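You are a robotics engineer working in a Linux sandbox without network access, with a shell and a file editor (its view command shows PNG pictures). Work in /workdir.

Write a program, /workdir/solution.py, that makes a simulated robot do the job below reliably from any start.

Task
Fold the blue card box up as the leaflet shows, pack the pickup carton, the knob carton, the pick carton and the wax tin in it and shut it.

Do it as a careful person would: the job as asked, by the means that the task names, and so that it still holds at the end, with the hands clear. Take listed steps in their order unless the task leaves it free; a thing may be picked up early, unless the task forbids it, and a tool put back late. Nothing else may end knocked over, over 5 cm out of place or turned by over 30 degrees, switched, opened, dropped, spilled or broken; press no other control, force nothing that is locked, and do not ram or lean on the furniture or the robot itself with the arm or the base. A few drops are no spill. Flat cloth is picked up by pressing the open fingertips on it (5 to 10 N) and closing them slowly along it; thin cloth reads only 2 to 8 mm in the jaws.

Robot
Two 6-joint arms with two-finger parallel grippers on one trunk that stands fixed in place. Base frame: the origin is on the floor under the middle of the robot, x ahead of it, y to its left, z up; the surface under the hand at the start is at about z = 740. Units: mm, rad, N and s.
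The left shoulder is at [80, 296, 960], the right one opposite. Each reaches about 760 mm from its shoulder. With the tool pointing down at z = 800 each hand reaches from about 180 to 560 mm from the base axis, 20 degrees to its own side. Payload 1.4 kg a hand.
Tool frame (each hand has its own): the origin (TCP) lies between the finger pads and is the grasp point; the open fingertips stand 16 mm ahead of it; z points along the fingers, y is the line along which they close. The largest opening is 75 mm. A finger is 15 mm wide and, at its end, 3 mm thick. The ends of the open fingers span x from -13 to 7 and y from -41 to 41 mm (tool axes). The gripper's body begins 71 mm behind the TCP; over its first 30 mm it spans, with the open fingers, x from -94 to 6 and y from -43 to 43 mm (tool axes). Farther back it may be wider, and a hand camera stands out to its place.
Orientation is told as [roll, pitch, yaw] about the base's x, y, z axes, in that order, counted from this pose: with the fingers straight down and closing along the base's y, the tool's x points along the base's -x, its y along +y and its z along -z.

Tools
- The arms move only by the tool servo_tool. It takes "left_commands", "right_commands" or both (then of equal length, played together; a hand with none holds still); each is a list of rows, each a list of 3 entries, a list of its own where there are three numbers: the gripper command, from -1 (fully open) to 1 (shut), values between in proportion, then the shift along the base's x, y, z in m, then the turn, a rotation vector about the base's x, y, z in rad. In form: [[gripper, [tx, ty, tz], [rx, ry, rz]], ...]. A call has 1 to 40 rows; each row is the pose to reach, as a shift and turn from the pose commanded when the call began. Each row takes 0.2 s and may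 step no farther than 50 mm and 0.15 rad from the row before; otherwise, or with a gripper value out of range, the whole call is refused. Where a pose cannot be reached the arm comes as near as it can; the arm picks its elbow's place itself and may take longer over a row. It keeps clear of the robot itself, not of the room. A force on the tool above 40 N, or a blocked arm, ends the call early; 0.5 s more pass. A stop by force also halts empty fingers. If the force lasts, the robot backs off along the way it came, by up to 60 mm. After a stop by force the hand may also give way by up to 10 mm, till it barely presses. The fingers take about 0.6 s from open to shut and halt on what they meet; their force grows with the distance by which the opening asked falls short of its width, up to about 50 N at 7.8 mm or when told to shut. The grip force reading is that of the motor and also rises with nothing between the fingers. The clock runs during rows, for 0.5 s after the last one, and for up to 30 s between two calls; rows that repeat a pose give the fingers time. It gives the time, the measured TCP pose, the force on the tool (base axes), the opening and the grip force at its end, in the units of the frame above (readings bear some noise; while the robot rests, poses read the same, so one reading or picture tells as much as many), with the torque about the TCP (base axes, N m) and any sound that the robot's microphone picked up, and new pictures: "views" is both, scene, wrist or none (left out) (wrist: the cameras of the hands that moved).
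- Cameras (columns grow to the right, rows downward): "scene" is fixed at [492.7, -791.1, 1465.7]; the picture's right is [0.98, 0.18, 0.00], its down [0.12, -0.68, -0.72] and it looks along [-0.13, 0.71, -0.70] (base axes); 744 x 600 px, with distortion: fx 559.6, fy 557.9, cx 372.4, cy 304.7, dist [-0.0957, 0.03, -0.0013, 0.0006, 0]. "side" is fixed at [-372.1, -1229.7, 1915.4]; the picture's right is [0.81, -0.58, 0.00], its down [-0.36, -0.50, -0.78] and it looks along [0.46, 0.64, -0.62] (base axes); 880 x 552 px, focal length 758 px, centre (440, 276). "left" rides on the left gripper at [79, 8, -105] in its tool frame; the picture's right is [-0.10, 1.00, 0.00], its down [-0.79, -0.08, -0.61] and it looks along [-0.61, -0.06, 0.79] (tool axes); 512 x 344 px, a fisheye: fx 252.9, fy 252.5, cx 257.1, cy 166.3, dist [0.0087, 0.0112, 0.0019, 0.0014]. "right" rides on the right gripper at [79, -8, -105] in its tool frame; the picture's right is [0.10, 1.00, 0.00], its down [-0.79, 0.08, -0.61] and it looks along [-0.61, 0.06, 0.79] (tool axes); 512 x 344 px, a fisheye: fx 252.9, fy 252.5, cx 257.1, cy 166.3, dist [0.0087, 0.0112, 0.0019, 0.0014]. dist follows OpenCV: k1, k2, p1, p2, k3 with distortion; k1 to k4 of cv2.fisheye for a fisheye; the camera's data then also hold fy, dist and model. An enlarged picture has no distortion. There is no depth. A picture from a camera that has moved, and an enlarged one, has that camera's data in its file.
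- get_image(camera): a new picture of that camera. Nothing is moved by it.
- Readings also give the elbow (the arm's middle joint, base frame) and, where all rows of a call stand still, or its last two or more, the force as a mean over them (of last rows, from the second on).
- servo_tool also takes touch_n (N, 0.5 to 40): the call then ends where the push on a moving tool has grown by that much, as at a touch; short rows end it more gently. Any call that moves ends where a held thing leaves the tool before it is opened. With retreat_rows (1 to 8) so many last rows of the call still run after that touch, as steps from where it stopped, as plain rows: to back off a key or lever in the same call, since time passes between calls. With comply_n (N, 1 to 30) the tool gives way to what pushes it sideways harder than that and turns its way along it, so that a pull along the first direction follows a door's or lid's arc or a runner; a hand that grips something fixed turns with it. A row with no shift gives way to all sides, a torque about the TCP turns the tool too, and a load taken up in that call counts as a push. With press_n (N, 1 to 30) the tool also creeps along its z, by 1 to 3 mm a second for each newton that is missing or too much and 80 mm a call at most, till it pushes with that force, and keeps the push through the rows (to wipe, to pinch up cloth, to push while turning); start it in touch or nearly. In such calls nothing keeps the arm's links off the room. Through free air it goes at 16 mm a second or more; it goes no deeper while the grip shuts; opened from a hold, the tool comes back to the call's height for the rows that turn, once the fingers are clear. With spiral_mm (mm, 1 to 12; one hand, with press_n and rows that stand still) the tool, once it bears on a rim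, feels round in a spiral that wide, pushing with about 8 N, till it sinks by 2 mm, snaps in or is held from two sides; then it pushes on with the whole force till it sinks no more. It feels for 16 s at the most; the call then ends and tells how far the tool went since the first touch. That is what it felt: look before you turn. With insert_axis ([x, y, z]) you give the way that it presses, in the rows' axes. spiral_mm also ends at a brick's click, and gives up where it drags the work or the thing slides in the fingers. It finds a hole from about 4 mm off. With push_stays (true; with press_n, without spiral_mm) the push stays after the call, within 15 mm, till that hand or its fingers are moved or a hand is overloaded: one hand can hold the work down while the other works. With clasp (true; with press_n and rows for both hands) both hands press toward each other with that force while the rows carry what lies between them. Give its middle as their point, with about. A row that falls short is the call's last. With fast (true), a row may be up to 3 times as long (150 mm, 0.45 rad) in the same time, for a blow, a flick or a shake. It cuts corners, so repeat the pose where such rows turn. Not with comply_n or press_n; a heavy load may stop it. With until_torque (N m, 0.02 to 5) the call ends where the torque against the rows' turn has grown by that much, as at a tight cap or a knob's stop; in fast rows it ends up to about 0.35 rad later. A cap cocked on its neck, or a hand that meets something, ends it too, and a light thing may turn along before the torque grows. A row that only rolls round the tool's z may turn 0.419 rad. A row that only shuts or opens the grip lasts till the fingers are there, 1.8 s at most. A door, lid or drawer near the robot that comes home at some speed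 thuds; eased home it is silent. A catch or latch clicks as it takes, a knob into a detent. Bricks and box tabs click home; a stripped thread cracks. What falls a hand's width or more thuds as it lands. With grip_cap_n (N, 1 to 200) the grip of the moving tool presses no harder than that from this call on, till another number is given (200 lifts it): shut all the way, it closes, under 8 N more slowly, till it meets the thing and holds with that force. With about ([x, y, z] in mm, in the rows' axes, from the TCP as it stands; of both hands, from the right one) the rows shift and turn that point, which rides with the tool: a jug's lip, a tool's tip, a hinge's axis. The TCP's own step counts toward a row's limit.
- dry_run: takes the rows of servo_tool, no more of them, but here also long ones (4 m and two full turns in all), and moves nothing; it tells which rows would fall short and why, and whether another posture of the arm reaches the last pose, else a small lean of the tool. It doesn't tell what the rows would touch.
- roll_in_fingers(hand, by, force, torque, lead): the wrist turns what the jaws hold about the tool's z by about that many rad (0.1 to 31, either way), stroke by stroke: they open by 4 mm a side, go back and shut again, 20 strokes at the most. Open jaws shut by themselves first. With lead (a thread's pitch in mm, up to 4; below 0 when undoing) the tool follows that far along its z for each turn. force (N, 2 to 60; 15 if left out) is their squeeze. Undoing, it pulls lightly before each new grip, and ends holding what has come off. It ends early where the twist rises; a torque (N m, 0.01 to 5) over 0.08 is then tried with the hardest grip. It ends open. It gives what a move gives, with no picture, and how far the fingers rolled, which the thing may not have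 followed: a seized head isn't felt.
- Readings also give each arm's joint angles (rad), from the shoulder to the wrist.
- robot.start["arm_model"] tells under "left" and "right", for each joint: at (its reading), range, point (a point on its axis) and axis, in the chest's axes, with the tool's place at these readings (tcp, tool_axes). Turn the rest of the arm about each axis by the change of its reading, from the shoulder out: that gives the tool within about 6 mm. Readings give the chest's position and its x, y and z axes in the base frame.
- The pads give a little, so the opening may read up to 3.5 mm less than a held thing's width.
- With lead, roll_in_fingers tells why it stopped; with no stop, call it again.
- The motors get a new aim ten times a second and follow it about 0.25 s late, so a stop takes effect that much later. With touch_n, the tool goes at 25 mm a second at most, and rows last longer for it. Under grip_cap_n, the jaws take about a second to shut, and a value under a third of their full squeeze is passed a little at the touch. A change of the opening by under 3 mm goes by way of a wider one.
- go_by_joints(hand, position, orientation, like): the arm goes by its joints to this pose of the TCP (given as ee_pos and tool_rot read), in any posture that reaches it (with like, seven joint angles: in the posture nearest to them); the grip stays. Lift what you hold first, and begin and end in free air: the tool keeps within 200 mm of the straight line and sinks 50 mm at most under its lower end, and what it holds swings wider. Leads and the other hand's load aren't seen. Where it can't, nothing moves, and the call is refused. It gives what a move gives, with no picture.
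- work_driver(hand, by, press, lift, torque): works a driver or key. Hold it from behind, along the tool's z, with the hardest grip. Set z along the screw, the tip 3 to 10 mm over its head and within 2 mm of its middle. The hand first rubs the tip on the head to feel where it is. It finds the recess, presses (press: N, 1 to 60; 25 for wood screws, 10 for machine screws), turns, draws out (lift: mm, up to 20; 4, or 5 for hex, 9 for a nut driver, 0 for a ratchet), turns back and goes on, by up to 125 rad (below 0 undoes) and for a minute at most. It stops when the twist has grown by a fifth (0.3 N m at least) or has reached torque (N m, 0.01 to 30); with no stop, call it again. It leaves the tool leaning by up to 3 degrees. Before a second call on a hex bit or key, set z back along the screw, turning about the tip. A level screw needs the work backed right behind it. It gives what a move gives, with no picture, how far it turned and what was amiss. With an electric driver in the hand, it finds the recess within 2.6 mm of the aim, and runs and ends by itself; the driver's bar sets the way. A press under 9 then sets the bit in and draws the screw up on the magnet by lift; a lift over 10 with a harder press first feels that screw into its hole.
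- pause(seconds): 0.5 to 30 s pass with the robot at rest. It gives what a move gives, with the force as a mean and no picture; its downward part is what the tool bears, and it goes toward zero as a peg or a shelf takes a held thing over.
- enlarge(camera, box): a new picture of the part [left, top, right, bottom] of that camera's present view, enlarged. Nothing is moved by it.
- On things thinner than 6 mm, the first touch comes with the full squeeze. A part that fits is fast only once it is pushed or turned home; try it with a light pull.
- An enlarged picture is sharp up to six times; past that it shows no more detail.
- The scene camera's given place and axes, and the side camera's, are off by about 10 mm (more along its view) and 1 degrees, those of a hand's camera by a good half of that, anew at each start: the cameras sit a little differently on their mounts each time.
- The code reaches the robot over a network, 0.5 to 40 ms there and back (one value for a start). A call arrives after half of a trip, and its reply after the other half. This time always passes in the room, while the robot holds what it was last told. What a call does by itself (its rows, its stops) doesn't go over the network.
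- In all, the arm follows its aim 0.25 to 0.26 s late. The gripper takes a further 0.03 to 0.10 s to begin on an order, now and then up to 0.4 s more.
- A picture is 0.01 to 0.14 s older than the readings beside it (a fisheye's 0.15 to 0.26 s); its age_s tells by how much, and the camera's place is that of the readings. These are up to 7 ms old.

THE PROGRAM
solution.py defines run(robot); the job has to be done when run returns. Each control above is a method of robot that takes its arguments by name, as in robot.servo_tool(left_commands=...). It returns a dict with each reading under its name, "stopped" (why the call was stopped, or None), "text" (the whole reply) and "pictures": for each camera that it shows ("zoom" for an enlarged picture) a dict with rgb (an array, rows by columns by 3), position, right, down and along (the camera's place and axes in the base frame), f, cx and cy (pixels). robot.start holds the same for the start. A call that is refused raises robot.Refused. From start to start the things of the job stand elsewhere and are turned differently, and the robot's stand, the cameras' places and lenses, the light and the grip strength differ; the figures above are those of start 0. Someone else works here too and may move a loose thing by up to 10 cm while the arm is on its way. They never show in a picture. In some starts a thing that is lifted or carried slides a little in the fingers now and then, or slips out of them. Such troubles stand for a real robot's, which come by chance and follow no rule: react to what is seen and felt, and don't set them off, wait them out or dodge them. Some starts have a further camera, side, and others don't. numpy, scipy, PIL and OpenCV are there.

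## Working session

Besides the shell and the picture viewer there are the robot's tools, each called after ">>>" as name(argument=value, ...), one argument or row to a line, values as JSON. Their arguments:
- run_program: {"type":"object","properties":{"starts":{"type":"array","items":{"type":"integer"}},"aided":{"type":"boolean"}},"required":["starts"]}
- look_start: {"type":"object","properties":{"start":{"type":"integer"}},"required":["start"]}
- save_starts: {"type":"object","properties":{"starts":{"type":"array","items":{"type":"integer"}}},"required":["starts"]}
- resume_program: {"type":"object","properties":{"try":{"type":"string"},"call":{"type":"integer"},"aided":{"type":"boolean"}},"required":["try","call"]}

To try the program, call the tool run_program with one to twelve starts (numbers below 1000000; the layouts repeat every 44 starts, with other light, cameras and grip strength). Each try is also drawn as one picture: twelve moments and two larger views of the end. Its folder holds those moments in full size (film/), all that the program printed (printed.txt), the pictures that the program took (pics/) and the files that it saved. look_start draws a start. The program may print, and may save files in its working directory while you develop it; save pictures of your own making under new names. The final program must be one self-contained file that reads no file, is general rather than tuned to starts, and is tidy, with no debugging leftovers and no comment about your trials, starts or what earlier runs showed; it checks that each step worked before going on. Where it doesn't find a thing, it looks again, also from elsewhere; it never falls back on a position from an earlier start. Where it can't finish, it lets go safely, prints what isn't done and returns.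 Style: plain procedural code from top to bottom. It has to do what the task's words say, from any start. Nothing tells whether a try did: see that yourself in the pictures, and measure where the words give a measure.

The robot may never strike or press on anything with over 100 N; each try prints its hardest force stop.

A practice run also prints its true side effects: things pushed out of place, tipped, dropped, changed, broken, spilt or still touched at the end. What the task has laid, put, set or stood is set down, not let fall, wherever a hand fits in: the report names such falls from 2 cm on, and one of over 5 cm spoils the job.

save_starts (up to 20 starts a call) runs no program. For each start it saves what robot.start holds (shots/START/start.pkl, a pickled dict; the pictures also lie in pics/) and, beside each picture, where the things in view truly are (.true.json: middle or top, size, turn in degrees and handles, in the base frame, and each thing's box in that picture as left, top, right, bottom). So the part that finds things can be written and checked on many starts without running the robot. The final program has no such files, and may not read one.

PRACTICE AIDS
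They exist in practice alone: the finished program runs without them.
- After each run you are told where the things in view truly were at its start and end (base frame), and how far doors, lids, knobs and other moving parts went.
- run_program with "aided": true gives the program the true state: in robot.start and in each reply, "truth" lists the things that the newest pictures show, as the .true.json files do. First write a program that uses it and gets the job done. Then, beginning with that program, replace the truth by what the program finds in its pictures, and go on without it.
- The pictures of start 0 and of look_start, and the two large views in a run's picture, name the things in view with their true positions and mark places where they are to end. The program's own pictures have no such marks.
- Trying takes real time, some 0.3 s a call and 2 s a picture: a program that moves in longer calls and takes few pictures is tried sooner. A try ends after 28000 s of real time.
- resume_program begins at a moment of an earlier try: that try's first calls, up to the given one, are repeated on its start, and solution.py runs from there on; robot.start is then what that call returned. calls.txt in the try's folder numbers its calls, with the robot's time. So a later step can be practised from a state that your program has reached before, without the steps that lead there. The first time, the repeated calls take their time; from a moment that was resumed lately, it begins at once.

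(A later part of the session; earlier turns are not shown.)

```bash
cd /workdir/dev/src; cat 5_motion*
```

```text
# ---------------------------------------------------------------- moving the arms

link = {}  # the robot
now = {}  # its latest readings
# For each arm: its goal (a way point), the aim last sent, the lead that makes up for joint
# friction, the true joints less the read ones, and where it holds the box down, if it does.
arms = {}
box = {}  # the box as it is believed to be


def measured(hand):
    R = Rotation.from_euler('xyz', now[hand + '_tool_rot']).as_matrix() @ DOWNWARD
    return Way(np.array(now[hand + '_ee_pos'], float), R, opening(hand))


def opening(hand):
    return float(np.clip(now[hand + '_finger_gap'], 0, 75))


def true_joints(hand):
    return joints_at(hand, measured(hand)) + arms[hand]['offset']


def true_pose(hand):
    return Way(*forward(hand, true_joints(hand)), opening(hand))


def goal(hand):
    return arms[hand]['goal']


def balls_of(hand):
    return balls_at(hand, true_joints(hand), opening(hand))


def between(a, b, s):
    return Way(a.p + (b.p - a.p) * s, from_rotvec(to_rotvec(b.R @ a.R.T) * s) @ a.R, b.gap,
               a.load + (b.load - a.load) * s)


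def apart(a, b):
    return norm(a.p - b.p), norm(to_rotvec(a.R @ b.R.T))


def reset_aim(hand):
    """Makes the arm's present pose its aim; after a stop the aim is not known exactly."""
    pose = measured(hand)
    arms[hand]['aim'] = pose._replace(gap=arms[hand]['aim'].gap)
    try:
        now.update(link['robot'].go_by_joints(hand=hand, position=now[hand + '_ee_pos'],
                                              orientation=now[hand + '_tool_rot'], like=now[hand + '_joint angles']))
    except link['robot'].Refused:
        pass  # back_off does it again in free air


def send(hand, aims, **extra):
    """Plays aims as rows of servo_tool. Gives False where a held thing slipped out meanwhile."""
    arm, kept = arms[hand], True
    while aims:
        rows, last = [], arm['aim']
        for aim in aims:
            far, turned = apart(last, aim)
            count = 1 + int(max(far / 48, turned / 0.14))
            rows += [between(last, aim, (i + 1) / count) for i in range(count)]
            last = aim
        commands = [[float(np.clip(1 - row.gap / 37.5, -1, 1)), ((row.p - arm['aim'].p) / 1000).tolist(),
                     to_rotvec(row.R @ arm['aim'].R.T).tolist()] for row in rows[:40]]
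        try:
            now.update(link['robot'].servo_tool(**{hand + '_commands': commands}, **extra))
        except link['robot'].Refused as refusal:
            raise Setback(str(refusal)) from None
        arm['aim'], aims, stop = rows[:40][-1], rows[40:], now['stopped']
        link['clicked'] |= 'click' in now['text']
        short = re.search(r'as far as the arm can: row ([\d, ]+)', now['text'])
        if stop or short and int(short[1].split(',')[-1]) == len(commands):
            holding = arms[OTHER[hand]]['aim']
            for each in SIDE:
                reset_aim(each)
            if not stop or 'the robot' in stop or 'other arm' in stop:
                room['margin'] += 6
            if not stop or 'left the tool' not in stop:
                raise Setback(stop or 'the arm fell short')
            kept, aims = False, rows[int(re.search(r'row (\d+)', stop)[1]) - 1:]
            send(OTHER[hand], [holding])
    return kept


def play(hand, rows):
    """Sends true way points, making up for the joints' offsets, friction and give."""
    arm, aims = arms[hand], []
    lead, before = arm['lead'], joints_at(hand, arm['goal'])
    for row in rows:
        q, slack = inverse(hand, row.p, row.R)
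        lead = np.clip(lead + 1.5 * (q - before), np.minimum(-JOINT_FRICTION, lead), np.maximum(JOINT_FRICTION, lead))
        aim, before = q - arm['offset'] + lead + joint_give(hand, q, row.load), q
        if min(slack, (aim - JOINT_MIN).min(), (JOINT_MAX - aim).min()) < -0.09:
            raise Setback('out of reach')
        aims.append(Way(*forward(hand, np.clip(aim, JOINT_MIN + 0.006, JOINT_MAX - 0.006)), row.gap))
    arm.update(goal=rows[-1], lead=lead)
    return send(hand, aims)


def move(hand, *ways, step=30):
    """Goes through way points, at most `step` mm a row."""
    rows, last = [], goal(hand)
    for way in ways:
        far, turned = apart(last, way)
        change = way.gap - last.gap
        count = max(1, int(np.ceil(max(far / step, turned / min(0.12, step / 60), abs(change) / max(1.5 * step, 6.5),
                                       norm((way.load - last.load)[:3]) / 3) - 1e-6)))
        stages = max(1, min(count, int(abs(change) / 3.2)))  # the fingers take no smaller steps
        for s in np.arange(1, count + 1) / count:
            rows.append(between(last, way, s)._replace(gap=last.gap + change * np.ceil(s * stages - 1e-9) / stages))
        last = way
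    return play(hand, rows)


def grip(hand, gap, rows=3):
    return play(hand, [goal(hand)._replace(gap=gap)] * rows)


def settle(hand, within=1.2, times=2):
    """Makes up for what the joints' friction has left of the way."""
    arm = arms[hand]
    for _ in range(times):
        if norm(true_pose(hand).p - goal(hand).p) < within:
            return
        short = joints_at(hand, goal(hand)) - true_joints(hand)
        arm['lead'] = np.clip(arm['lead'] + short * (1 + 0.5 * (short * arm['lead'] < 0)),
                              -3 * JOINT_FRICTION, 3 * JOINT_FRICTION)
        play(hand, [goal(hand)])


def follow(hand, ways):
    """Pushes through way points one by one, adding the force that the last ones have lacked."""
    added = np.zeros(3)
    for way in ways:
        force = way.load[:3] + added
        excess = force - (force @ way.R[:, 2]) * way.R[:, 2]
        excess *= max(0, 1 - SIDEWAYS_LIMIT * 1.15 / (norm(excess) + 1e-9))
        move(hand, way._replace(load=way.load + np.r_[added - excess, 0, 0, 0]), step=8)
        added += 0.8 * force_to_shift(hand, true_joints(hand), way.p - true_pose(hand).p) - excess
        added *= min(1, 9 / (norm(added) + 1e-9))


def wait(seconds):
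    now.update(link['robot'].pause(seconds=seconds))


def set_offset(hand, offset):
    """Takes a new estimate of the joints' offsets without moving the arm."""
    arm = arms[hand]
    p, R = forward(hand, joints_at(hand, arm['goal']) + offset - arm['offset'])
    arm.update(goal=arm['goal']._replace(p=p, R=R), offset=offset)


def raised(hand, p, R, height):
    """Joint angles for these poses, lifted until the hand's lowest point is at this height."""
    corners = np.array([(0, 40, 16), (0, -40, 16), (90, 0, -115), (-94, 43, -71), (-94, -43, -71)])
    lowest = p[..., 2] + (R[..., 2, :] @ corners.T).min(-1)
    q = inverse(hand, p + np.maximum(0, height - lowest)[..., None] * UP, R)[0]
    return np.clip(q, JOINT_MIN + 0.05, JOINT_MAX - 0.05)


def route(hand, target):
    """The joint angles of a free way to the target, and whether the other arm is clear of it."""
    ends = np.array([joints_at(hand, goal(hand)), joints_at(hand, target)])
    other, best = balls_of(OTHER[hand]), None
    for height, first, last in product((815, 860, 920, 990), (0, 130), (0, 130)):
        stops = [ends[0]]
        for way, aside in ((goal(hand), 0), (goal(hand), first), (target, last), (target, 0)):
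            low = min(height, 860) if max(first, last) and not aside else height
            stops.append(raised(hand, way.p + [0, SIDE[hand] * aside, 0], way.R, low))
        stops.append(ends[1])
        legs = [np.linspace(a, b, 2 + int(np.abs(b - a).max() / 0.06))[1:] for a, b in zip(stops, stops[1:])
                if np.abs(b - a).max() > 1e-3]
        legs = [raised(hand, *forward(hand, leg), min(height, 860, TABLE + 75)) if 0 < i < len(legs) - 1 else leg
                for i, leg in enumerate(legs)]
        q = np.vstack([ends[:1], *legs])
        balls = balls_at(hand, q, np.full(len(q), max(target.gap, goal(hand).gap)))
        clear = np.array([off_arm(balls, other), off_room(balls), off_stand(hand, q), off_panels(balls, [box])])
        lack = np.maximum(np.minimum(12, clear[:, [0, -1]].min(1) - 3) - clear.min(1), 0)
        cost = 10 * lack.sum() + np.abs(np.diff(q, axis=0)).max(1).sum()
        if best is None or cost < best[0]:
            best = (cost, q, lack[0] < 4 and clear[0, -1] > 0)
        if not lack.any() and not max(first, last):
            break
    return best[1:]


def travel(hand, target):
    """Goes over everything to the target."""
    let_go(hand)
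    q, free = route(hand, target)
    if not free and arms[OTHER[hand]]['hold'] is None and not is_parked(OTHER[hand]):
        park(OTHER[hand])
        q, free = route(hand, target)
    set_offset(hand, rad(belief['mean'][OFFSETS[hand]]))
    gap = min(goal(hand).gap, target.gap)
    ways, last = [], q[0]
    for qi in q[1:-1]:
        if np.abs(qi - last).max() > 0.065:
            ways.append(Way(*forward(hand, qi), gap if len(ways) < 2 else target.gap))
            last = qi
    return move(hand, *ways, target, step=45)


def parking(hand):
    return Way(np.array([290, 330.0 * SIDE[hand], 990]), DOWNWARD, goal(hand).gap)


def is_parked(hand):
    return norm(goal(hand).p - parking(hand).p) < 40


def park(hand):
    if not is_parked(hand):
        travel(hand, parking(hand))


def stand_aside(plan):
    """Parks the idle arm if it is in the way of a plan."""
    if off_arm(plan.balls, balls_of(OTHER[plan.hand])).min() < 25:
        park(OTHER[plan.hand])


def carrying(hand):
    return goal(hand).gap == 0 and opening(hand) > 25


def hold_down(hand, u, v, R, force, height=2 * HALF_CARD):
    """Presses the box on the table with the shut fingertips."""
    def at(above, down=0.0):
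        return fingertip(over_floor(box, u, v, height + above), R, 0, -down * UP)
    approach(hand, lambda: at(45))
    move(hand, at(7))
    settle(hand, 2)
    move(hand, at(-4), at(-2, bearable(deg(np.arccos(-R[2, 2])), force)), step=4)
    arms[hand]['hold'] = (u, v)
    expect_slide(2.5)


def brace(hand, force):
    """Changes the force of a hand that holds the box down."""
    way = goal(hand)
    move(hand, fingertip(way.p + way.R @ TIP, way.R, 0, force))


def let_go(hand):
    if arms[hand]['hold'] is not None:
        arms[hand]['hold'] = None
        way = goal(hand)
        move(hand, shifted(way, 2 * UP), shifted(way, 10 * UP), step=8)
        expect_slide(2.5)


def back_off():
    """After a setback: takes all force off, lets go of the box and lifts both hands clear."""
    for hand in sorted(SIDE, key=lambda each: arms[each]['hold'] is not None):
        pose, asked = true_pose(hand), goal(hand).gap
        arms[hand].update(goal=pose._replace(gap=asked), lead=np.zeros(6), hold=None)
        if pose.gap > asked + 1.5 and not carrying(hand):
            grip(hand, min(75, pose.gap + 16))
        if pose.p[2] < 900:
            move(hand, Way(*forward(hand, raised(hand, pose.p + 15 * UP, pose.R, 830)), goal(hand).gap), step=15)
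        reset_aim(hand)
    expect_slide(8)
```

```bash
cd /workdir/dev/src; cat 9_steps*
```

```text
# ---------------------------------------------------------------- handling the spares

FRONT_STATION = dict(x=375, y=-120, turn=2)  # where both arms reach the front best
LID_STATION = dict(x=368, y=-60, turn=8)  # and the lid
FAIR = 3.0  # a plan with this score will do


def persist(action, *arguments, tries=5):
    """Carries an action out, backing off and beginning it anew after a setback."""
    for attempt in range(tries):
        try:
            if attempt:
                back_off()
            return action(*arguments)
        except Setback as setback:
            reason = setback
    raise Failure(reason)


def open_for(name):
    return min(75, ITEMS[name].width + 26)


def plan_shift(name, targets, pitches):
    """How the left hand takes a spare and sets it down at one of the targets (x, y, turn)."""
    clutter, best = distance_to(things(name)), (NO_PLAN, None)
    yaws = range(0, 360, 30 if ITEMS[name].length == ITEMS[name].width else 180)

    def rate(place, grasp, gap):
        return plan(box, lambda _: [astride_item(place, height, grasp, gap) for height in (4, 85)], [(0, grasp)],
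                    clutter=clutter)
    for pitch in pitches:
        take = max((rate(items[name], dict(hand='left', yaw=yaw, pitch=pitch), open_for(name)) for yaw in yaws),
                   key=lambda option: option.score - 0.01 * abs(wrapped(items[name][2] + option.grasp['yaw'])))
        if take.score > max(best[0].score, 0):
            for target in targets:
                put = rate(target, {**take.grasp, 'yaw': 0}, ITEMS[name].width + 8)
                if min(take.score, put.score) > best[0].score + 1:
                    best = (take._replace(score=min(take.score, put.score), balls=np.vstack([take.balls, put.balls])), target)
        if best[0].score > 9:
            break
    return best


def refind_item(name):
    """Looks at a spare from right above it. Gives its place, turned as it was believed to be."""
    believed, item = items[name], ITEMS[name]
    rating, place = find_item(look('left')[0], name)
    if rating < 0.6:
        sight(name)
        raise Setback(f'the {name} was not in sight')
    place[2] = believed[2] + wrapped(place[2] - believed[2], 180) * (item.length != item.width)
    items[name] = place
    if norm(place[:2] - believed[:2]) > 30 or abs(place[2] - believed[2]) > 20:
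        raise Setback(f'the {name} has been moved')
    return place


def pick_up(name, grasp):
    gap, width = open_for(name), ITEMS[name].width
    travel('left', astride_item(items[name], 70, grasp, gap))
    place = refind_item(name)
    move('left', astride_item(place, 36, grasp, gap))
    settle('left')
    move('left', astride_item(place, 4, grasp, gap), step=10)
    grip('left', 0, 5)
    if abs(opening('left') - width + 1) > 5:
        grip('left', 75)
        move('left', astride_item(place, 70, grasp, 75))
        raise Setback(f'the fingers did not close on the {name}')
    move('left', astride_item(place, 85, grasp, 0), step=15)


def put_down(name, grasp, target, base):
    """Sets the carried spare down at target(), on something this high. Tells whether it got there."""
    def at(height, gap=0):
        return astride_item(target(), base + height, {**grasp, 'yaw': 0}, gap)
    for way in (lambda: travel('left', at(82)), lambda: look('left'), lambda: move('left', at(40), step=20)):
        if carrying('left'):
            way()
    if not carrying('left'):
        return False
    settle('left')
    move('left', at(1.5), step=8)
    gap = ITEMS[name].width + 8
    grip('left', gap)
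    move('left', at(30, gap), step=15)
    move('left', at(82, gap), at(82, 75))
    return True


def shift_item(name, plan, target, base=0.0):
    """Takes a spare to target() and checks where it has come to lie."""
    stand_aside(plan)
    pick_up(name, plan.grasp)
    if persist(put_down, name, plan.grasp, target, base, tries=3):
        items[name] = target()
        rating, place = find_item(look('left')[0], name, base)
        if rating > 0.5:
            items[name] = place
            return
    sight(name)


def drag(hand, way):
    move(hand, way[1])
    settle(hand, 2)
    move(hand, *way[2:5], step=4)
    move(hand, way[5], step=8)
    move(hand, *way[6:8], step=6)
    move(hand, way[8])


def free_spots(name, states):
    """Spots within the left hand's easy reach, clear of all things and of the box in these states."""
    space = distance_to(things(name) | footprint([box, *states])) - np.hypot(*ITEMS[name][:2]) / 2
    reach = norm(MAP - [60, 300], axis=-1)
    rating = np.minimum(space, 32) - 0.03 * norm(MAP - items[name][:2], axis=-1) - 0.15 * np.maximum(170 - MAP[..., 1], 0)
    rating[(space < 3) | (reach > 485) | (MAP[..., 0] < max(room['near'] + 45, 240))] = -np.inf
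    spots = []
    while len(spots) < 12 and np.isfinite(rating.max()):
        spots.append(MAP[np.unravel_index(rating.argmax(), rating.shape)])
        rating[norm(MAP - spots[-1], axis=-1) < 30] = -np.inf
    return spots


def drag_nearer(name, spots):
    """Slides a spare that the fingers cannot close on toward one of the spots."""
    start, item, space = np.r_[items[name][:2], 0], ITEMS[name], distance_to(things(name))
    ends = [start + np.r_[spot - start[:2], 0] * min(1, 140 / norm(spot - start[:2])) for spot in spots]
    end = max(ends, key=lambda end: min(on_map(space, np.linspace(start, end, 8)[2:]).min(), 55) - 0.2 * norm(end - [60, 300, 0]))
    grasps = options(hand=('left',), yaw=(-15, -35, 5), pitch=(-12, -24, -34, -42, -48, -53))
    best = plan(box, lambda grasp: drag_way(start, end, item.height, grasp, 14), grasps)
    if best.score < -4:
        raise Failure(f'the {name} is out of reach')
    stand_aside(best)
    travel('left', drag_way(start, end, item.height, best.grasp, 75)[0])
    start = np.r_[refind_item(name)[:2], 0]
    drag('left', drag_way(start, end, item.height, best.grasp, 14))
    items[name] = end
    sight(name)


def put_aside(name, states=()):
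    """Moves a spare to a free spot within easy reach."""
    spots = free_spots(name, states)
    if not spots:
        raise Failure(f'there is no room for the {name}')
    for spot in spots[:5]:
        best, target = plan_shift(name, [np.r_[spot, turn] for turn in (0, -30, 30, -60, 60, -90, 90)], (0, -12, -24, -34, -42))
        if best.score > FAIR:
            return shift_item(name, best, lambda: target)
    drag_nearer(name, spots)


def in_box(name):
    local = (np.c_[item_outline(name, items[name]), np.full(len(item_outline(name, items[name])), TABLE)]
             - frame(box)[1]) @ frame(box)[0]
    return (np.abs(local[:, :2]) < [104, 84]).all()


def pack(name):
    """Brings a spare within reach, if need be, and sets it down in its place in the box."""
    u, v, turn = ITEMS[name].slot

    def slot(flip):
        return np.r_[over_floor(box, u, v, 0)[:2], box['turn'] + turn + flip]
    for _ in range(5):
        inspect()
        if in_box(name) and norm(items[name][:2] - slot(0)[:2]) < 16:
            del items[name]
            return
        best, target = plan_shift(name, [slot(0), slot(180)], (0, -12))
        if best.score > FAIR:
            flip = target[2] - slot(0)[2]
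            shift_item(name, best, lambda: slot(flip), 2 * HALF_CARD)
        elif in_box(name):
            break
        else:
            put_aside(name)
    if not in_box(name):
        raise Failure(f'the {name} does not get into the box')
    del items[name]


# ---------------------------------------------------------------- placing the box

def displacement(a, b):
    return norm(outline(a, 'lid')[:2] - outline(b, 'lid')[:2], axis=1).mean() / 2 + \
        norm(outline(a, 'floor') - outline(b, 'floor'), axis=1).mean() / 2


def in_the_way(space):
    return [name for name, place in items.items() if on_map(space, item_outline(name, place)).min() < 20]


def choose_place(planner, station):
    """The cost and the state of the handiest place for the box at which the planner succeeds."""
    best = (planner(box).score, 0, dict(box))
    if best[0] > FAIR:
        return best[1:]
    home = {**box, **station}
    turns = np.arange(-30, 41, 10) + station['turn'] if standing_walls(box) else [box['turn']]
    places = [{**box, 'x': x, 'y': y, 'turn': turn} for x in station['x'] + np.arange(-30, 121, 15)
              for y in station['y'] + np.arange(-100, 76, 25) for turn in turns if x > room['near'] + 60]
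    clutter, rated = room['clutter'] & (distance_to(footprint([box])) > 14), []
    for place in places:
        cost = displacement(place, box) / 200 + displacement(place, home) / 100
        if displacement(place, box) > 10:
            space = distance_to(footprint(states_between(box, place, 3)))
            touched = np.count_nonzero(space[clutter] < 10)
            rated.append((cost + 0.6 * len(in_the_way(space)) + 2 * (touched > 0) + touched / 4, place))
    for cost, place in sorted(rated, key=lambda option: option[0])[:120]:
        score = planner(place).score
        if score > best[0] and score > -4:
            best = max(best, (min(score, plan_move(box, place).score + 4), cost, place), key=lambda option: option[0])
        if best[0] > 9 or best[0] > FAIR + 2 and cost > best[1] + 0.7:
            break
    return (best[1] if best[0] > 0 else 99), best[2]


def move_box(place):
    best = plan_move(box, place)
    hand, grasp = best.hand, best.grasp
    stand_aside(best)
    if 'wall' in grasp:
        def at(state, height, gap):
            return pinch_wall(state, grasp['wall'], grasp, height, gap)
        approach(hand, lambda: at(box, 85, 36))
        move(hand, at(box, 25, 36), step=15)
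        settle(hand, 1.5)
        grip(hand, 0, 6)
        states = states_between(box, {**box, **{key: place[key] for key in LID_STATION}}, 5)
        expect(15, {key: place[key] for key in LID_STATION})
        move(hand, *(at(state, 24, 0)._replace(load=np.r_[-UP, 0, 0, 0]) for state in states), step=14)
        settle(hand, 1.5)
        grip(hand, 36)
        move(hand, at(box, 95, 36))
    else:
        approach(hand, lambda: drag_way(drag_point(box), drag_point(place), 3, grasp, 60)[0])
        way = drag_way(drag_point(box), drag_point(place), 3, grasp, 60)
        expect(25, {key: place[key] for key in LID_STATION})
        drag(hand, way)
    look(hand)
    inspect()


def make_room(planner, station):
    """Gives the planner's plan, first moving the box and the spares near it if need be."""
    for _ in range(4):
        inspect()
        place = choose_place(planner, station)[1]
        states = states_between(box, place, 4)
        stays = displacement(place, box) < 1
        for _ in range(8):
            blocking = in_the_way(distance_to(footprint(states)))
            if blocking:
                persist(put_aside, blocking[0], states)
        if not stays:
            move_box(place)
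        best = planner(box)
        if best.score > (-4 if stays else 0):
            return best
    raise Failure('the arms cannot get at the box')


# ---------------------------------------------------------------- folding

# The last closing steps of a lift: by how much the hand leans in, and which finger bears it.
PINCH = [(0, 0), (0, 0), (0, 0), (0, -0.3), (0.4, -0.6), (0.9, -0.8), (1.4, -1), (2, -1)]


def lift(name, hand, grasp):
    """Raises a flat panel a little: one finger on its hinge, the other against its edge, they roll inward."""
    width = PANELS[name].width
    steps = PINCH[max(0, int((width - 5 + 3.4 * len(PINCH) - 75) / 3.4 + 1)):]
    gap, out, lean, level = width - 5 + 3.4 * len(steps), width + 10, -2.6, 0.0

    def outer_at(up, down=0.0, bearing=0):
        return across_hinge(box, name, grasp, out, up + level, lean, gap, 1, (0, -down), bearing)

    def inner_at(out, up, lean, gap, force=(0, 0)):
        return across_hinge(box, name, grasp, out, up + level, lean, gap, -1, force)

    def true_lean():
        along = true_pose(hand).R[:, 2] @ hinge(box, name)[1]
        return deg(np.arctan2(along[1], -along[2]))
    approach(hand, lambda: outer_at(45))
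    move(hand, outer_at(6))
    settle(hand)
    move(hand, outer_at(-5), outer_at(-1.5, 11), step=4)
    level += true_pose(hand).p[2] - goal(hand).p[2] - 1
    move(hand, outer_at(-1.5, 16), step=4)
    level += true_pose(hand).p[2] - goal(hand).p[2]
    both_down = true_lean() + deg(3 / gap)
    expect_slide(3)
    expect(8, {name: box[name] + 5})
    for count, (rise, bearing) in enumerate(steps + steps[-1:]):
        if count == len(steps) and now[hand + '_finger_force'] > 6.5:
            break
        gap, out = gap - (3.4 if count < len(steps) else 3.1), max(out - 2.2, width)
        if rise:
            lean += np.clip(both_down - deg(3 / gap) + rise - true_lean(), -0.5, 1.2)
        move(hand, outer_at(-1.5, 16, bearing))
    pivot, top = width - opening(hand) - 3, LIFT_ROLL + 3 * (name in ('inner', 'flap'))
    way = []
    for angle in np.linspace(lean, top, 12):
        down = bearable(angle, 20)
        way.append(inner_at(pivot + 3 * cos(angle), 1.5 + 3 * sin(angle), angle, gap,
                            (-np.clip(10.3 - down * sin(angle), 0, 3), -down)))
    move(hand, *way, step=4)
    wait(2)
    expect(8, {name: 17 if now[hand + '_finger_force'] > 4 else 5})
    gap = min(75, width + 16)
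    move(hand, inner_at(pivot, 1.5, top, gap, (0, -6)), inner_at(pivot - 2, 9, top, gap), step=8)
    move(hand, inner_at(pivot - 5, 55, top, gap))
    look(hand)


def plan_crease(state, name, over):
    """The plan for a lift, rated also by how well the panel can then be folded there."""
    best = plan_lift(state, name)
    if over and best.score > 0:
        return best._replace(score=min(best.score, plan_fold({**state, name: 17}, name, over).score + 2))
    return best


def crease(name, over, station, least=9):
    """Lifts a flat panel until a finger can get under its edge."""
    def once(tilt, least):
        inspect(name)
        if box[name] >= least:
            return
        best = make_room(lambda state: plan_crease(state, name, over), station)
        stand_aside(best)
        lift(name, best.hand, {**best.grasp, 'pitch': best.grasp['pitch'] * tilt})
        inspect(name)
    for tilt in (1, -1, 0, 2, 1, -1, 0):
        persist(once, tilt, least, tries=4)
    if box[name] < 7:
        raise Failure(f'the {name} does not come off the table')


def bend(name, over, station):
    """One hand holds the box down while the other bends a panel to `over` degrees."""
    best = make_room(lambda state: plan_fold(state, name, over), station)
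    hand, holder, ear = best.hand, OTHER[best.hand], 'ear' in name
    (u, v), R = best.hold
    hold_down(holder, u, v, R, 14 if ear else 18)
    approach(hand, lambda: fold_way(box, name, best.grasp, over)[0][0])
    before, swing, closely, after = fold_way(box, name, best.grasp, over)
    nudge = over < box[name] + 25
    if not ear and not nudge:
        brace(holder, goal(holder).load[:3] + 2.5 * hinge(box, name)[1][:, 1])
    move(hand, *before)
    settle(hand, 1.5)
    expect(15, {name: over - 10 * np.sign(over - box[name]) if nudge else 0.62 * (over - 9)})
    if ear:
        expect(5, {PANELS[name].parent: box[PANELS[name].parent]})
    elif name.startswith('side') and over > 135:  # the card under them bends the ears outward
        expect(15, {other: -15 for other in carried_by([name])[1:]})
    move(hand, *swing, step=12 if ear else 7)
    follow(hand, closely)
    if ear:
        settle(hand, 0, 3)
    wait(1 if nudge else 4)
    move(hand, *after, step=15)
    let_go(holder)
    look(hand)
    inspect(name)


def fold(name, low, high, over, station, most=168):
    """Folds a panel until it stays between low and high degrees, overbending it as it needs."""
    middle, before = (low + high) / 2, -99
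    for _ in range(6):
        persist(inspect, name)
        missed, before = box[name] < before + 3, box[name]
        if low <= before <= high:
            return
        if 'ear' not in name:
            crease(name, over, station, 18 if missed else 9)
        persist(bend, name, over if before < low else middle - 11, station)
        if before - 3 < box[name] < low and box[name] > 40:
            over = min(most, over + max(6, (middle - box[name]) / 0.62))
    if not low - 6 <= box[name] <= high + 6:
        raise Failure(f'the {name} stays at {box[name]:.0f} degrees')


def fold_sides():
    def cost(name):
        return choose_place(lambda state: plan_crease(state, name, 153), FRONT_STATION)[0]
    for name in sorted(('side-', 'side+'), key=cost):
        fold(name, 84, 96, 153, FRONT_STATION, 158)


def plan_front(state):
    """Rates a place for all the work at the front."""
    best = plan_roll({**state, 'inner': 15, 'front ear+': 85, 'front ear-': 85})
    for name in ('front ear+', 'front ear-'):
        if best.score > 0 and state[name] < 60:
            best = best._replace(score=min(best.score, plan_fold(state, name, 145).score))
    return best


def fold_front_ears():
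    persist(make_room, plan_front, FRONT_STATION)
    crease('inner', None, FRONT_STATION)
    for mark in '+-':
        fold('front ear' + mark, 79, 100, 145, FRONT_STATION)
        fold('side' + mark, 85, 96, 96, FRONT_STATION, 102)


def roll_front():
    """Raises the front wall, turns the inner wall down over the ears and presses its tabs home."""
    best = make_room(plan_front, FRONT_STATION)
    (u, v), R = best.hold
    grasp = best.grasp
    hold_down('right', u, v, R, 14)
    approach('left', lambda: shifted(roll_way(box, grasp)[0], 10 * frame(box)[0][:, 1] + 40 * UP))
    way, ahead = roll_way(box, grasp), frame(box)[0][:, 1]
    move('left', shifted(way[0], 10 * ahead))
    settle('left', 2, 1)
    link['clicked'] = False
    expect(20, {'front': 70, 'top': 50, 'inner': 45})
    move('left', *way[:7], step=10)
    brace('right', 3 * ahead - 18 * UP)
    for pose in way[7:]:
        move('left', pose, step=10)
    let_go('right')
    move('right', shifted(goal('right'), 60 * UP - 90 * ahead))
    move('left', astride_front(box, grasp, 7, 38), step=6)
    settle('left', 1.5)
    for gap in (28, 18, 11):
        move('left', astride_front(box, grasp, 7, gap, 2), step=3)
    grip('left', 0, 5)
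    move('left', astride_front(box, grasp, 4, 0, 22), step=3)
    for gap in (7, 10.5):
        grip('left', gap)
        wait(1)
    move('left', astride_front(box, grasp, 3, 10.5), step=3)
    grip('left', 24)
    grip('left', 40, 2)
    move('left', shifted(goal('left'), 70 * UP))
    grip('left', 0, 4)
    press_front(grasp)


def press_front(grasp):
    """Presses on the doubled front wall, so that its tabs go into their slots."""
    def at(height, down=0.0):
        return fingertip(over_floor(box, 0, 76.5, height), leaning(box, 0, grasp['pitch']), 0, -down * UP)
    move('left', at(62))
    settle('left')
    move('left', at(52), step=4)
    for down in (15, 28):
        move('left', at(54, down), step=4)
    move('left', at(56), step=8)
    move('left', at(110))


def lock_front():
    for _ in range(4):
        persist(roll_front)
        expect(10, {'front': 90, 'top': 90, 'inner': 90})
        if not link['clicked']:
            persist(inspect, 'front', 'top', 'inner')
        if min(box['front'], box['top'], box['inner']) > 80 and box['top'] + box['inner'] > 172:
            expect(1, {name: 90 for name in ('front', 'top', 'inner', 'front ear+', 'front ear-', 'side+', 'side-')})
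            return
    raise Failure('the tabs do not hold')


def fold_back_ears():
    for mark in '+-':
        fold('back ear' + mark, 83, 104, 148, LID_STATION)


def fold_lid_edges():
    for mark in '+-':
        fold('wing' + mark, 89, 99, 156, LID_STATION)
    fold('flap', 52, 66, 103, LID_STATION)


# ---------------------------------------------------------------- packing and shutting

def plan_lid(state):
    """Rates a place for the work with the lid, for which the arms have little room."""
    off = [abs(state['x'] - LID_STATION['x']), abs(state['y'] - LID_STATION['y']) - 28,
           2.5 * abs(state['turn'] - LID_STATION['turn'])]
    return NO_PLAN._replace(score=16 - max(off))


def swing_back():
    """Swings the back wall up by the flap, far enough for it to stay off the table."""
    make_room(plan_lid, LID_STATION)
    hold_down('left', 0, 10, leaning(box, 0, 0, 28), 15)

    def raised_to(angle):
        return {**box, 'back': angle, 'lid': angle / 12, 'flap': box['flap'] + 8 - angle / 4}
    approach('right', lambda: pinch_flap(raised_to(box['back'] + 3), 30, 75))
    angles = np.linspace(box['back'] + 3, 58, 11)
    move('right', pinch_flap(raised_to(angles[0]), 30), step=15)
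    settle('right', 1.5)
    grip('right', 0, 5)
    up = [pinch_flap(raised_to(angle), 0, force=1.2) for angle in angles[1:]]
    down = [{**box, 'back': angle, 'lid': 1} for angle in (48, 40, 32, 24)]
    expect(8, {'back': 18})
    expect(4, {'lid': 1, 'flap': box['flap']})
    move('right', *up, step=12)
    move('right', *(pinch_flap(state, 0) for state in down), step=12)
    grip('right', 30)
    move('right', pinch_flap(down[-1], 30, 75))
    let_go('left')
    look('right')
    inspect('back')


def raise_back():
    for _ in range(3):
        persist(swing_back)
        if box['back'] > 11:
            return
    raise Failure('the back wall does not stay up')


def pack_all():
    for name in ITEMS:
        persist(pack, name, tries=7)


def lower_lid():
    """The right hand brings the lid over from behind, while the left holds the box by its contents."""
    def state(back, lid):
        return {**box, 'back': max(back, box['back']), 'lid': max(lid, box['lid'])}

    def push(*corners):
        pairs = [pair for a, b in zip(corners, corners[1:]) for pair in np.linspace(a, b, 6)[1:]]
        move('right', *(behind_lid(state(*pair), 1.3 if pair[0] <= 75 else 1.6) for pair in pairs), step=12)
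    hold_down('left', -4, 10, leaning(box, 0, 0, 40), 11, 29)
    approach('right', lambda: shifted(behind_lid(box, 0, 35), 90 * UP - 20 * frame(box)[0][:, 1]))
    ahead = frame(box)[0][:, 1]
    move('right', behind_lid(box, 0, 35), behind_lid(box, 0, 10))
    settle('right', 2, 1)
    push((box['back'], box['lid']), (75, 12), (90, 40))
    way = goal('left')
    move('left', shifted(way, 2 * UP), step=8)
    move('left', shifted(way, 75 * ahead + 52 * UP), shifted(way, 200 * ahead + 70 * UP))
    arms['left']['hold'] = None
    push((90, 40), (90, 52), (90, 66))
    settle('right', 1.5)
    expect(2, {'back': 90})
    expect(4, {'lid': 66})
    expect_slide(4)


def tuck_flap():
    """The left hand takes the lid over, bends the flap in behind the front wall and presses it home."""
    ahead = frame(box)[0][:, 1]
    move('left', shifted(astride_ridge(box, lean=42, gap=75), 90 * ahead + 40 * UP))
    look('left')
    ahead, rest = frame(box)[0][:, 1], box['flap']
    state = {**box, 'back': 90, 'flap': rest + 2}
    first = astride_ridge(state, lean=42, gap=75, above=5)
    move('left', shifted(first, 15 * ahead + 30 * UP), first)
    settle('left', 1.5)
    move('left', astride_ridge(state, 1.2, lean=42, gap=75), step=5)
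    way = behind_lid(state, 0, 3)
    move('right', way, shifted(way, 5 * UP - 60 * ahead), step=12)
    move('right', fingertip(over_floor(box, 0, -120, 130), leaning(box, 0, 0, -25)), behind_box(box, 70), behind_box(box, 8))
    settle('right', 1.5, 1)
    move('right', behind_box(box, -3), behind_box(box, -1, 12), step=4)
    move('right', behind_box(box, -1, 12, 2))
    arms['right']['hold'] = (10, -88)
    astride = astride_ridge(state, 1.2, clear=7)
    leans = np.linspace(42, deg(np.arcsin(-astride.R[:, 2] @ ahead)), 6)[1:]
    move('left', *(astride_ridge(state, 1.2, lean=lean, gap=75) for lean in leans), astride, step=12)
    settle('left', 1.5, 1)
    for flap, lid in ((85, 67), (103, 68), (103, 74), (102, 78)):
        states = states_between(state, {**state, 'flap': flap, 'lid': lid}, 3)
        move('left', *(astride_ridge(each, np.interp(each['lid'], (67, 74, 84), (1.2, 2.2, 4)),
                                     0.077 * (each['flap'] - rest)) for each in states), step=6)
        state = states[-1]
    gap = goal('left').gap
    move('left', *(astride_ridge(state, 2, lean=lean, gap=wide) for lean, wide in ((35, gap), (20, gap + 4), (8, 58))), step=6)
    move('left', *(astride_ridge({**state, 'lid': lid}, force, lean=8, gap=58) for lid, force in ((86, 3), (90, 4), (91, 8))),
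         step=5)
    state['lid'] = 90
    move('left', *(astride_ridge(state, lean=8, gap=58, above=above) for above in (0, 12)), step=4)
    move('left', astride_ridge(state, lean=8, gap=58, above=70))
    let_go('right')
    expect(8, {'back': 90, 'lid': 90})
    expect(2, {'flap': 88})


def shut_once():
    inspect('back', 'lid')
    make_room(plan_lid, LID_STATION)
    lower_lid()
    tuck_flap()
    wait(3)
    inspect('back', 'lid')


def shut():
    for _ in range(4):
        persist(shut_once)
        if box['back'] > 82 and box['back'] + box['lid'] > 174:
            return
        expect(15, {'flap': 65})
        persist(inspect, 'flap')
    raise Failure('the lid does not stay shut')


def withdraw():
    """Sets down what is still carried and takes both hands out of the way."""
    if carrying('left'):
        pose = true_pose('left')
        move('left', shifted(pose._replace(gap=0), (TABLE + 22 - pose.p[2]) * UP), step=8)
        grip('left', 75)
        back_off()
    for hand in SIDE:
        park(hand)


STEPS = [('finding the things', lambda: persist(survey)), ('the side walls', fold_sides), ('the front ears', fold_front_ears),
         ('the front wall', lock_front), ('the back ears', fold_back_ears), ('the wings and the flap', fold_lid_edges),
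         ('the back wall', raise_back), ('packing', pack_all), ('shutting', shut)]


def begin(robot):
    link.update(robot=robot, clicked=False, lots=np.random.default_rng(0))
    now.update(robot.start)
    for hand in SIDE:
        arms[hand] = dict(goal=measured(hand), aim=measured(hand), lead=np.zeros(6), offset=np.zeros(6), hold=None)
    start_belief(robot.start)


def run(robot):
    begin(robot)
    for index, (_, step) in enumerate(STEPS):
        try:
            room['margin'] = 0.0
            step()
        except Failure as reason:
            print(f'Stopped: {reason}. Not done:', ', '.join(name for name, _ in STEPS[index:]))
            break
    try:
        persist(withdraw, tries=3)
    except Failure as reason:
        print(f'The hands could not be parked: {reason}')
```

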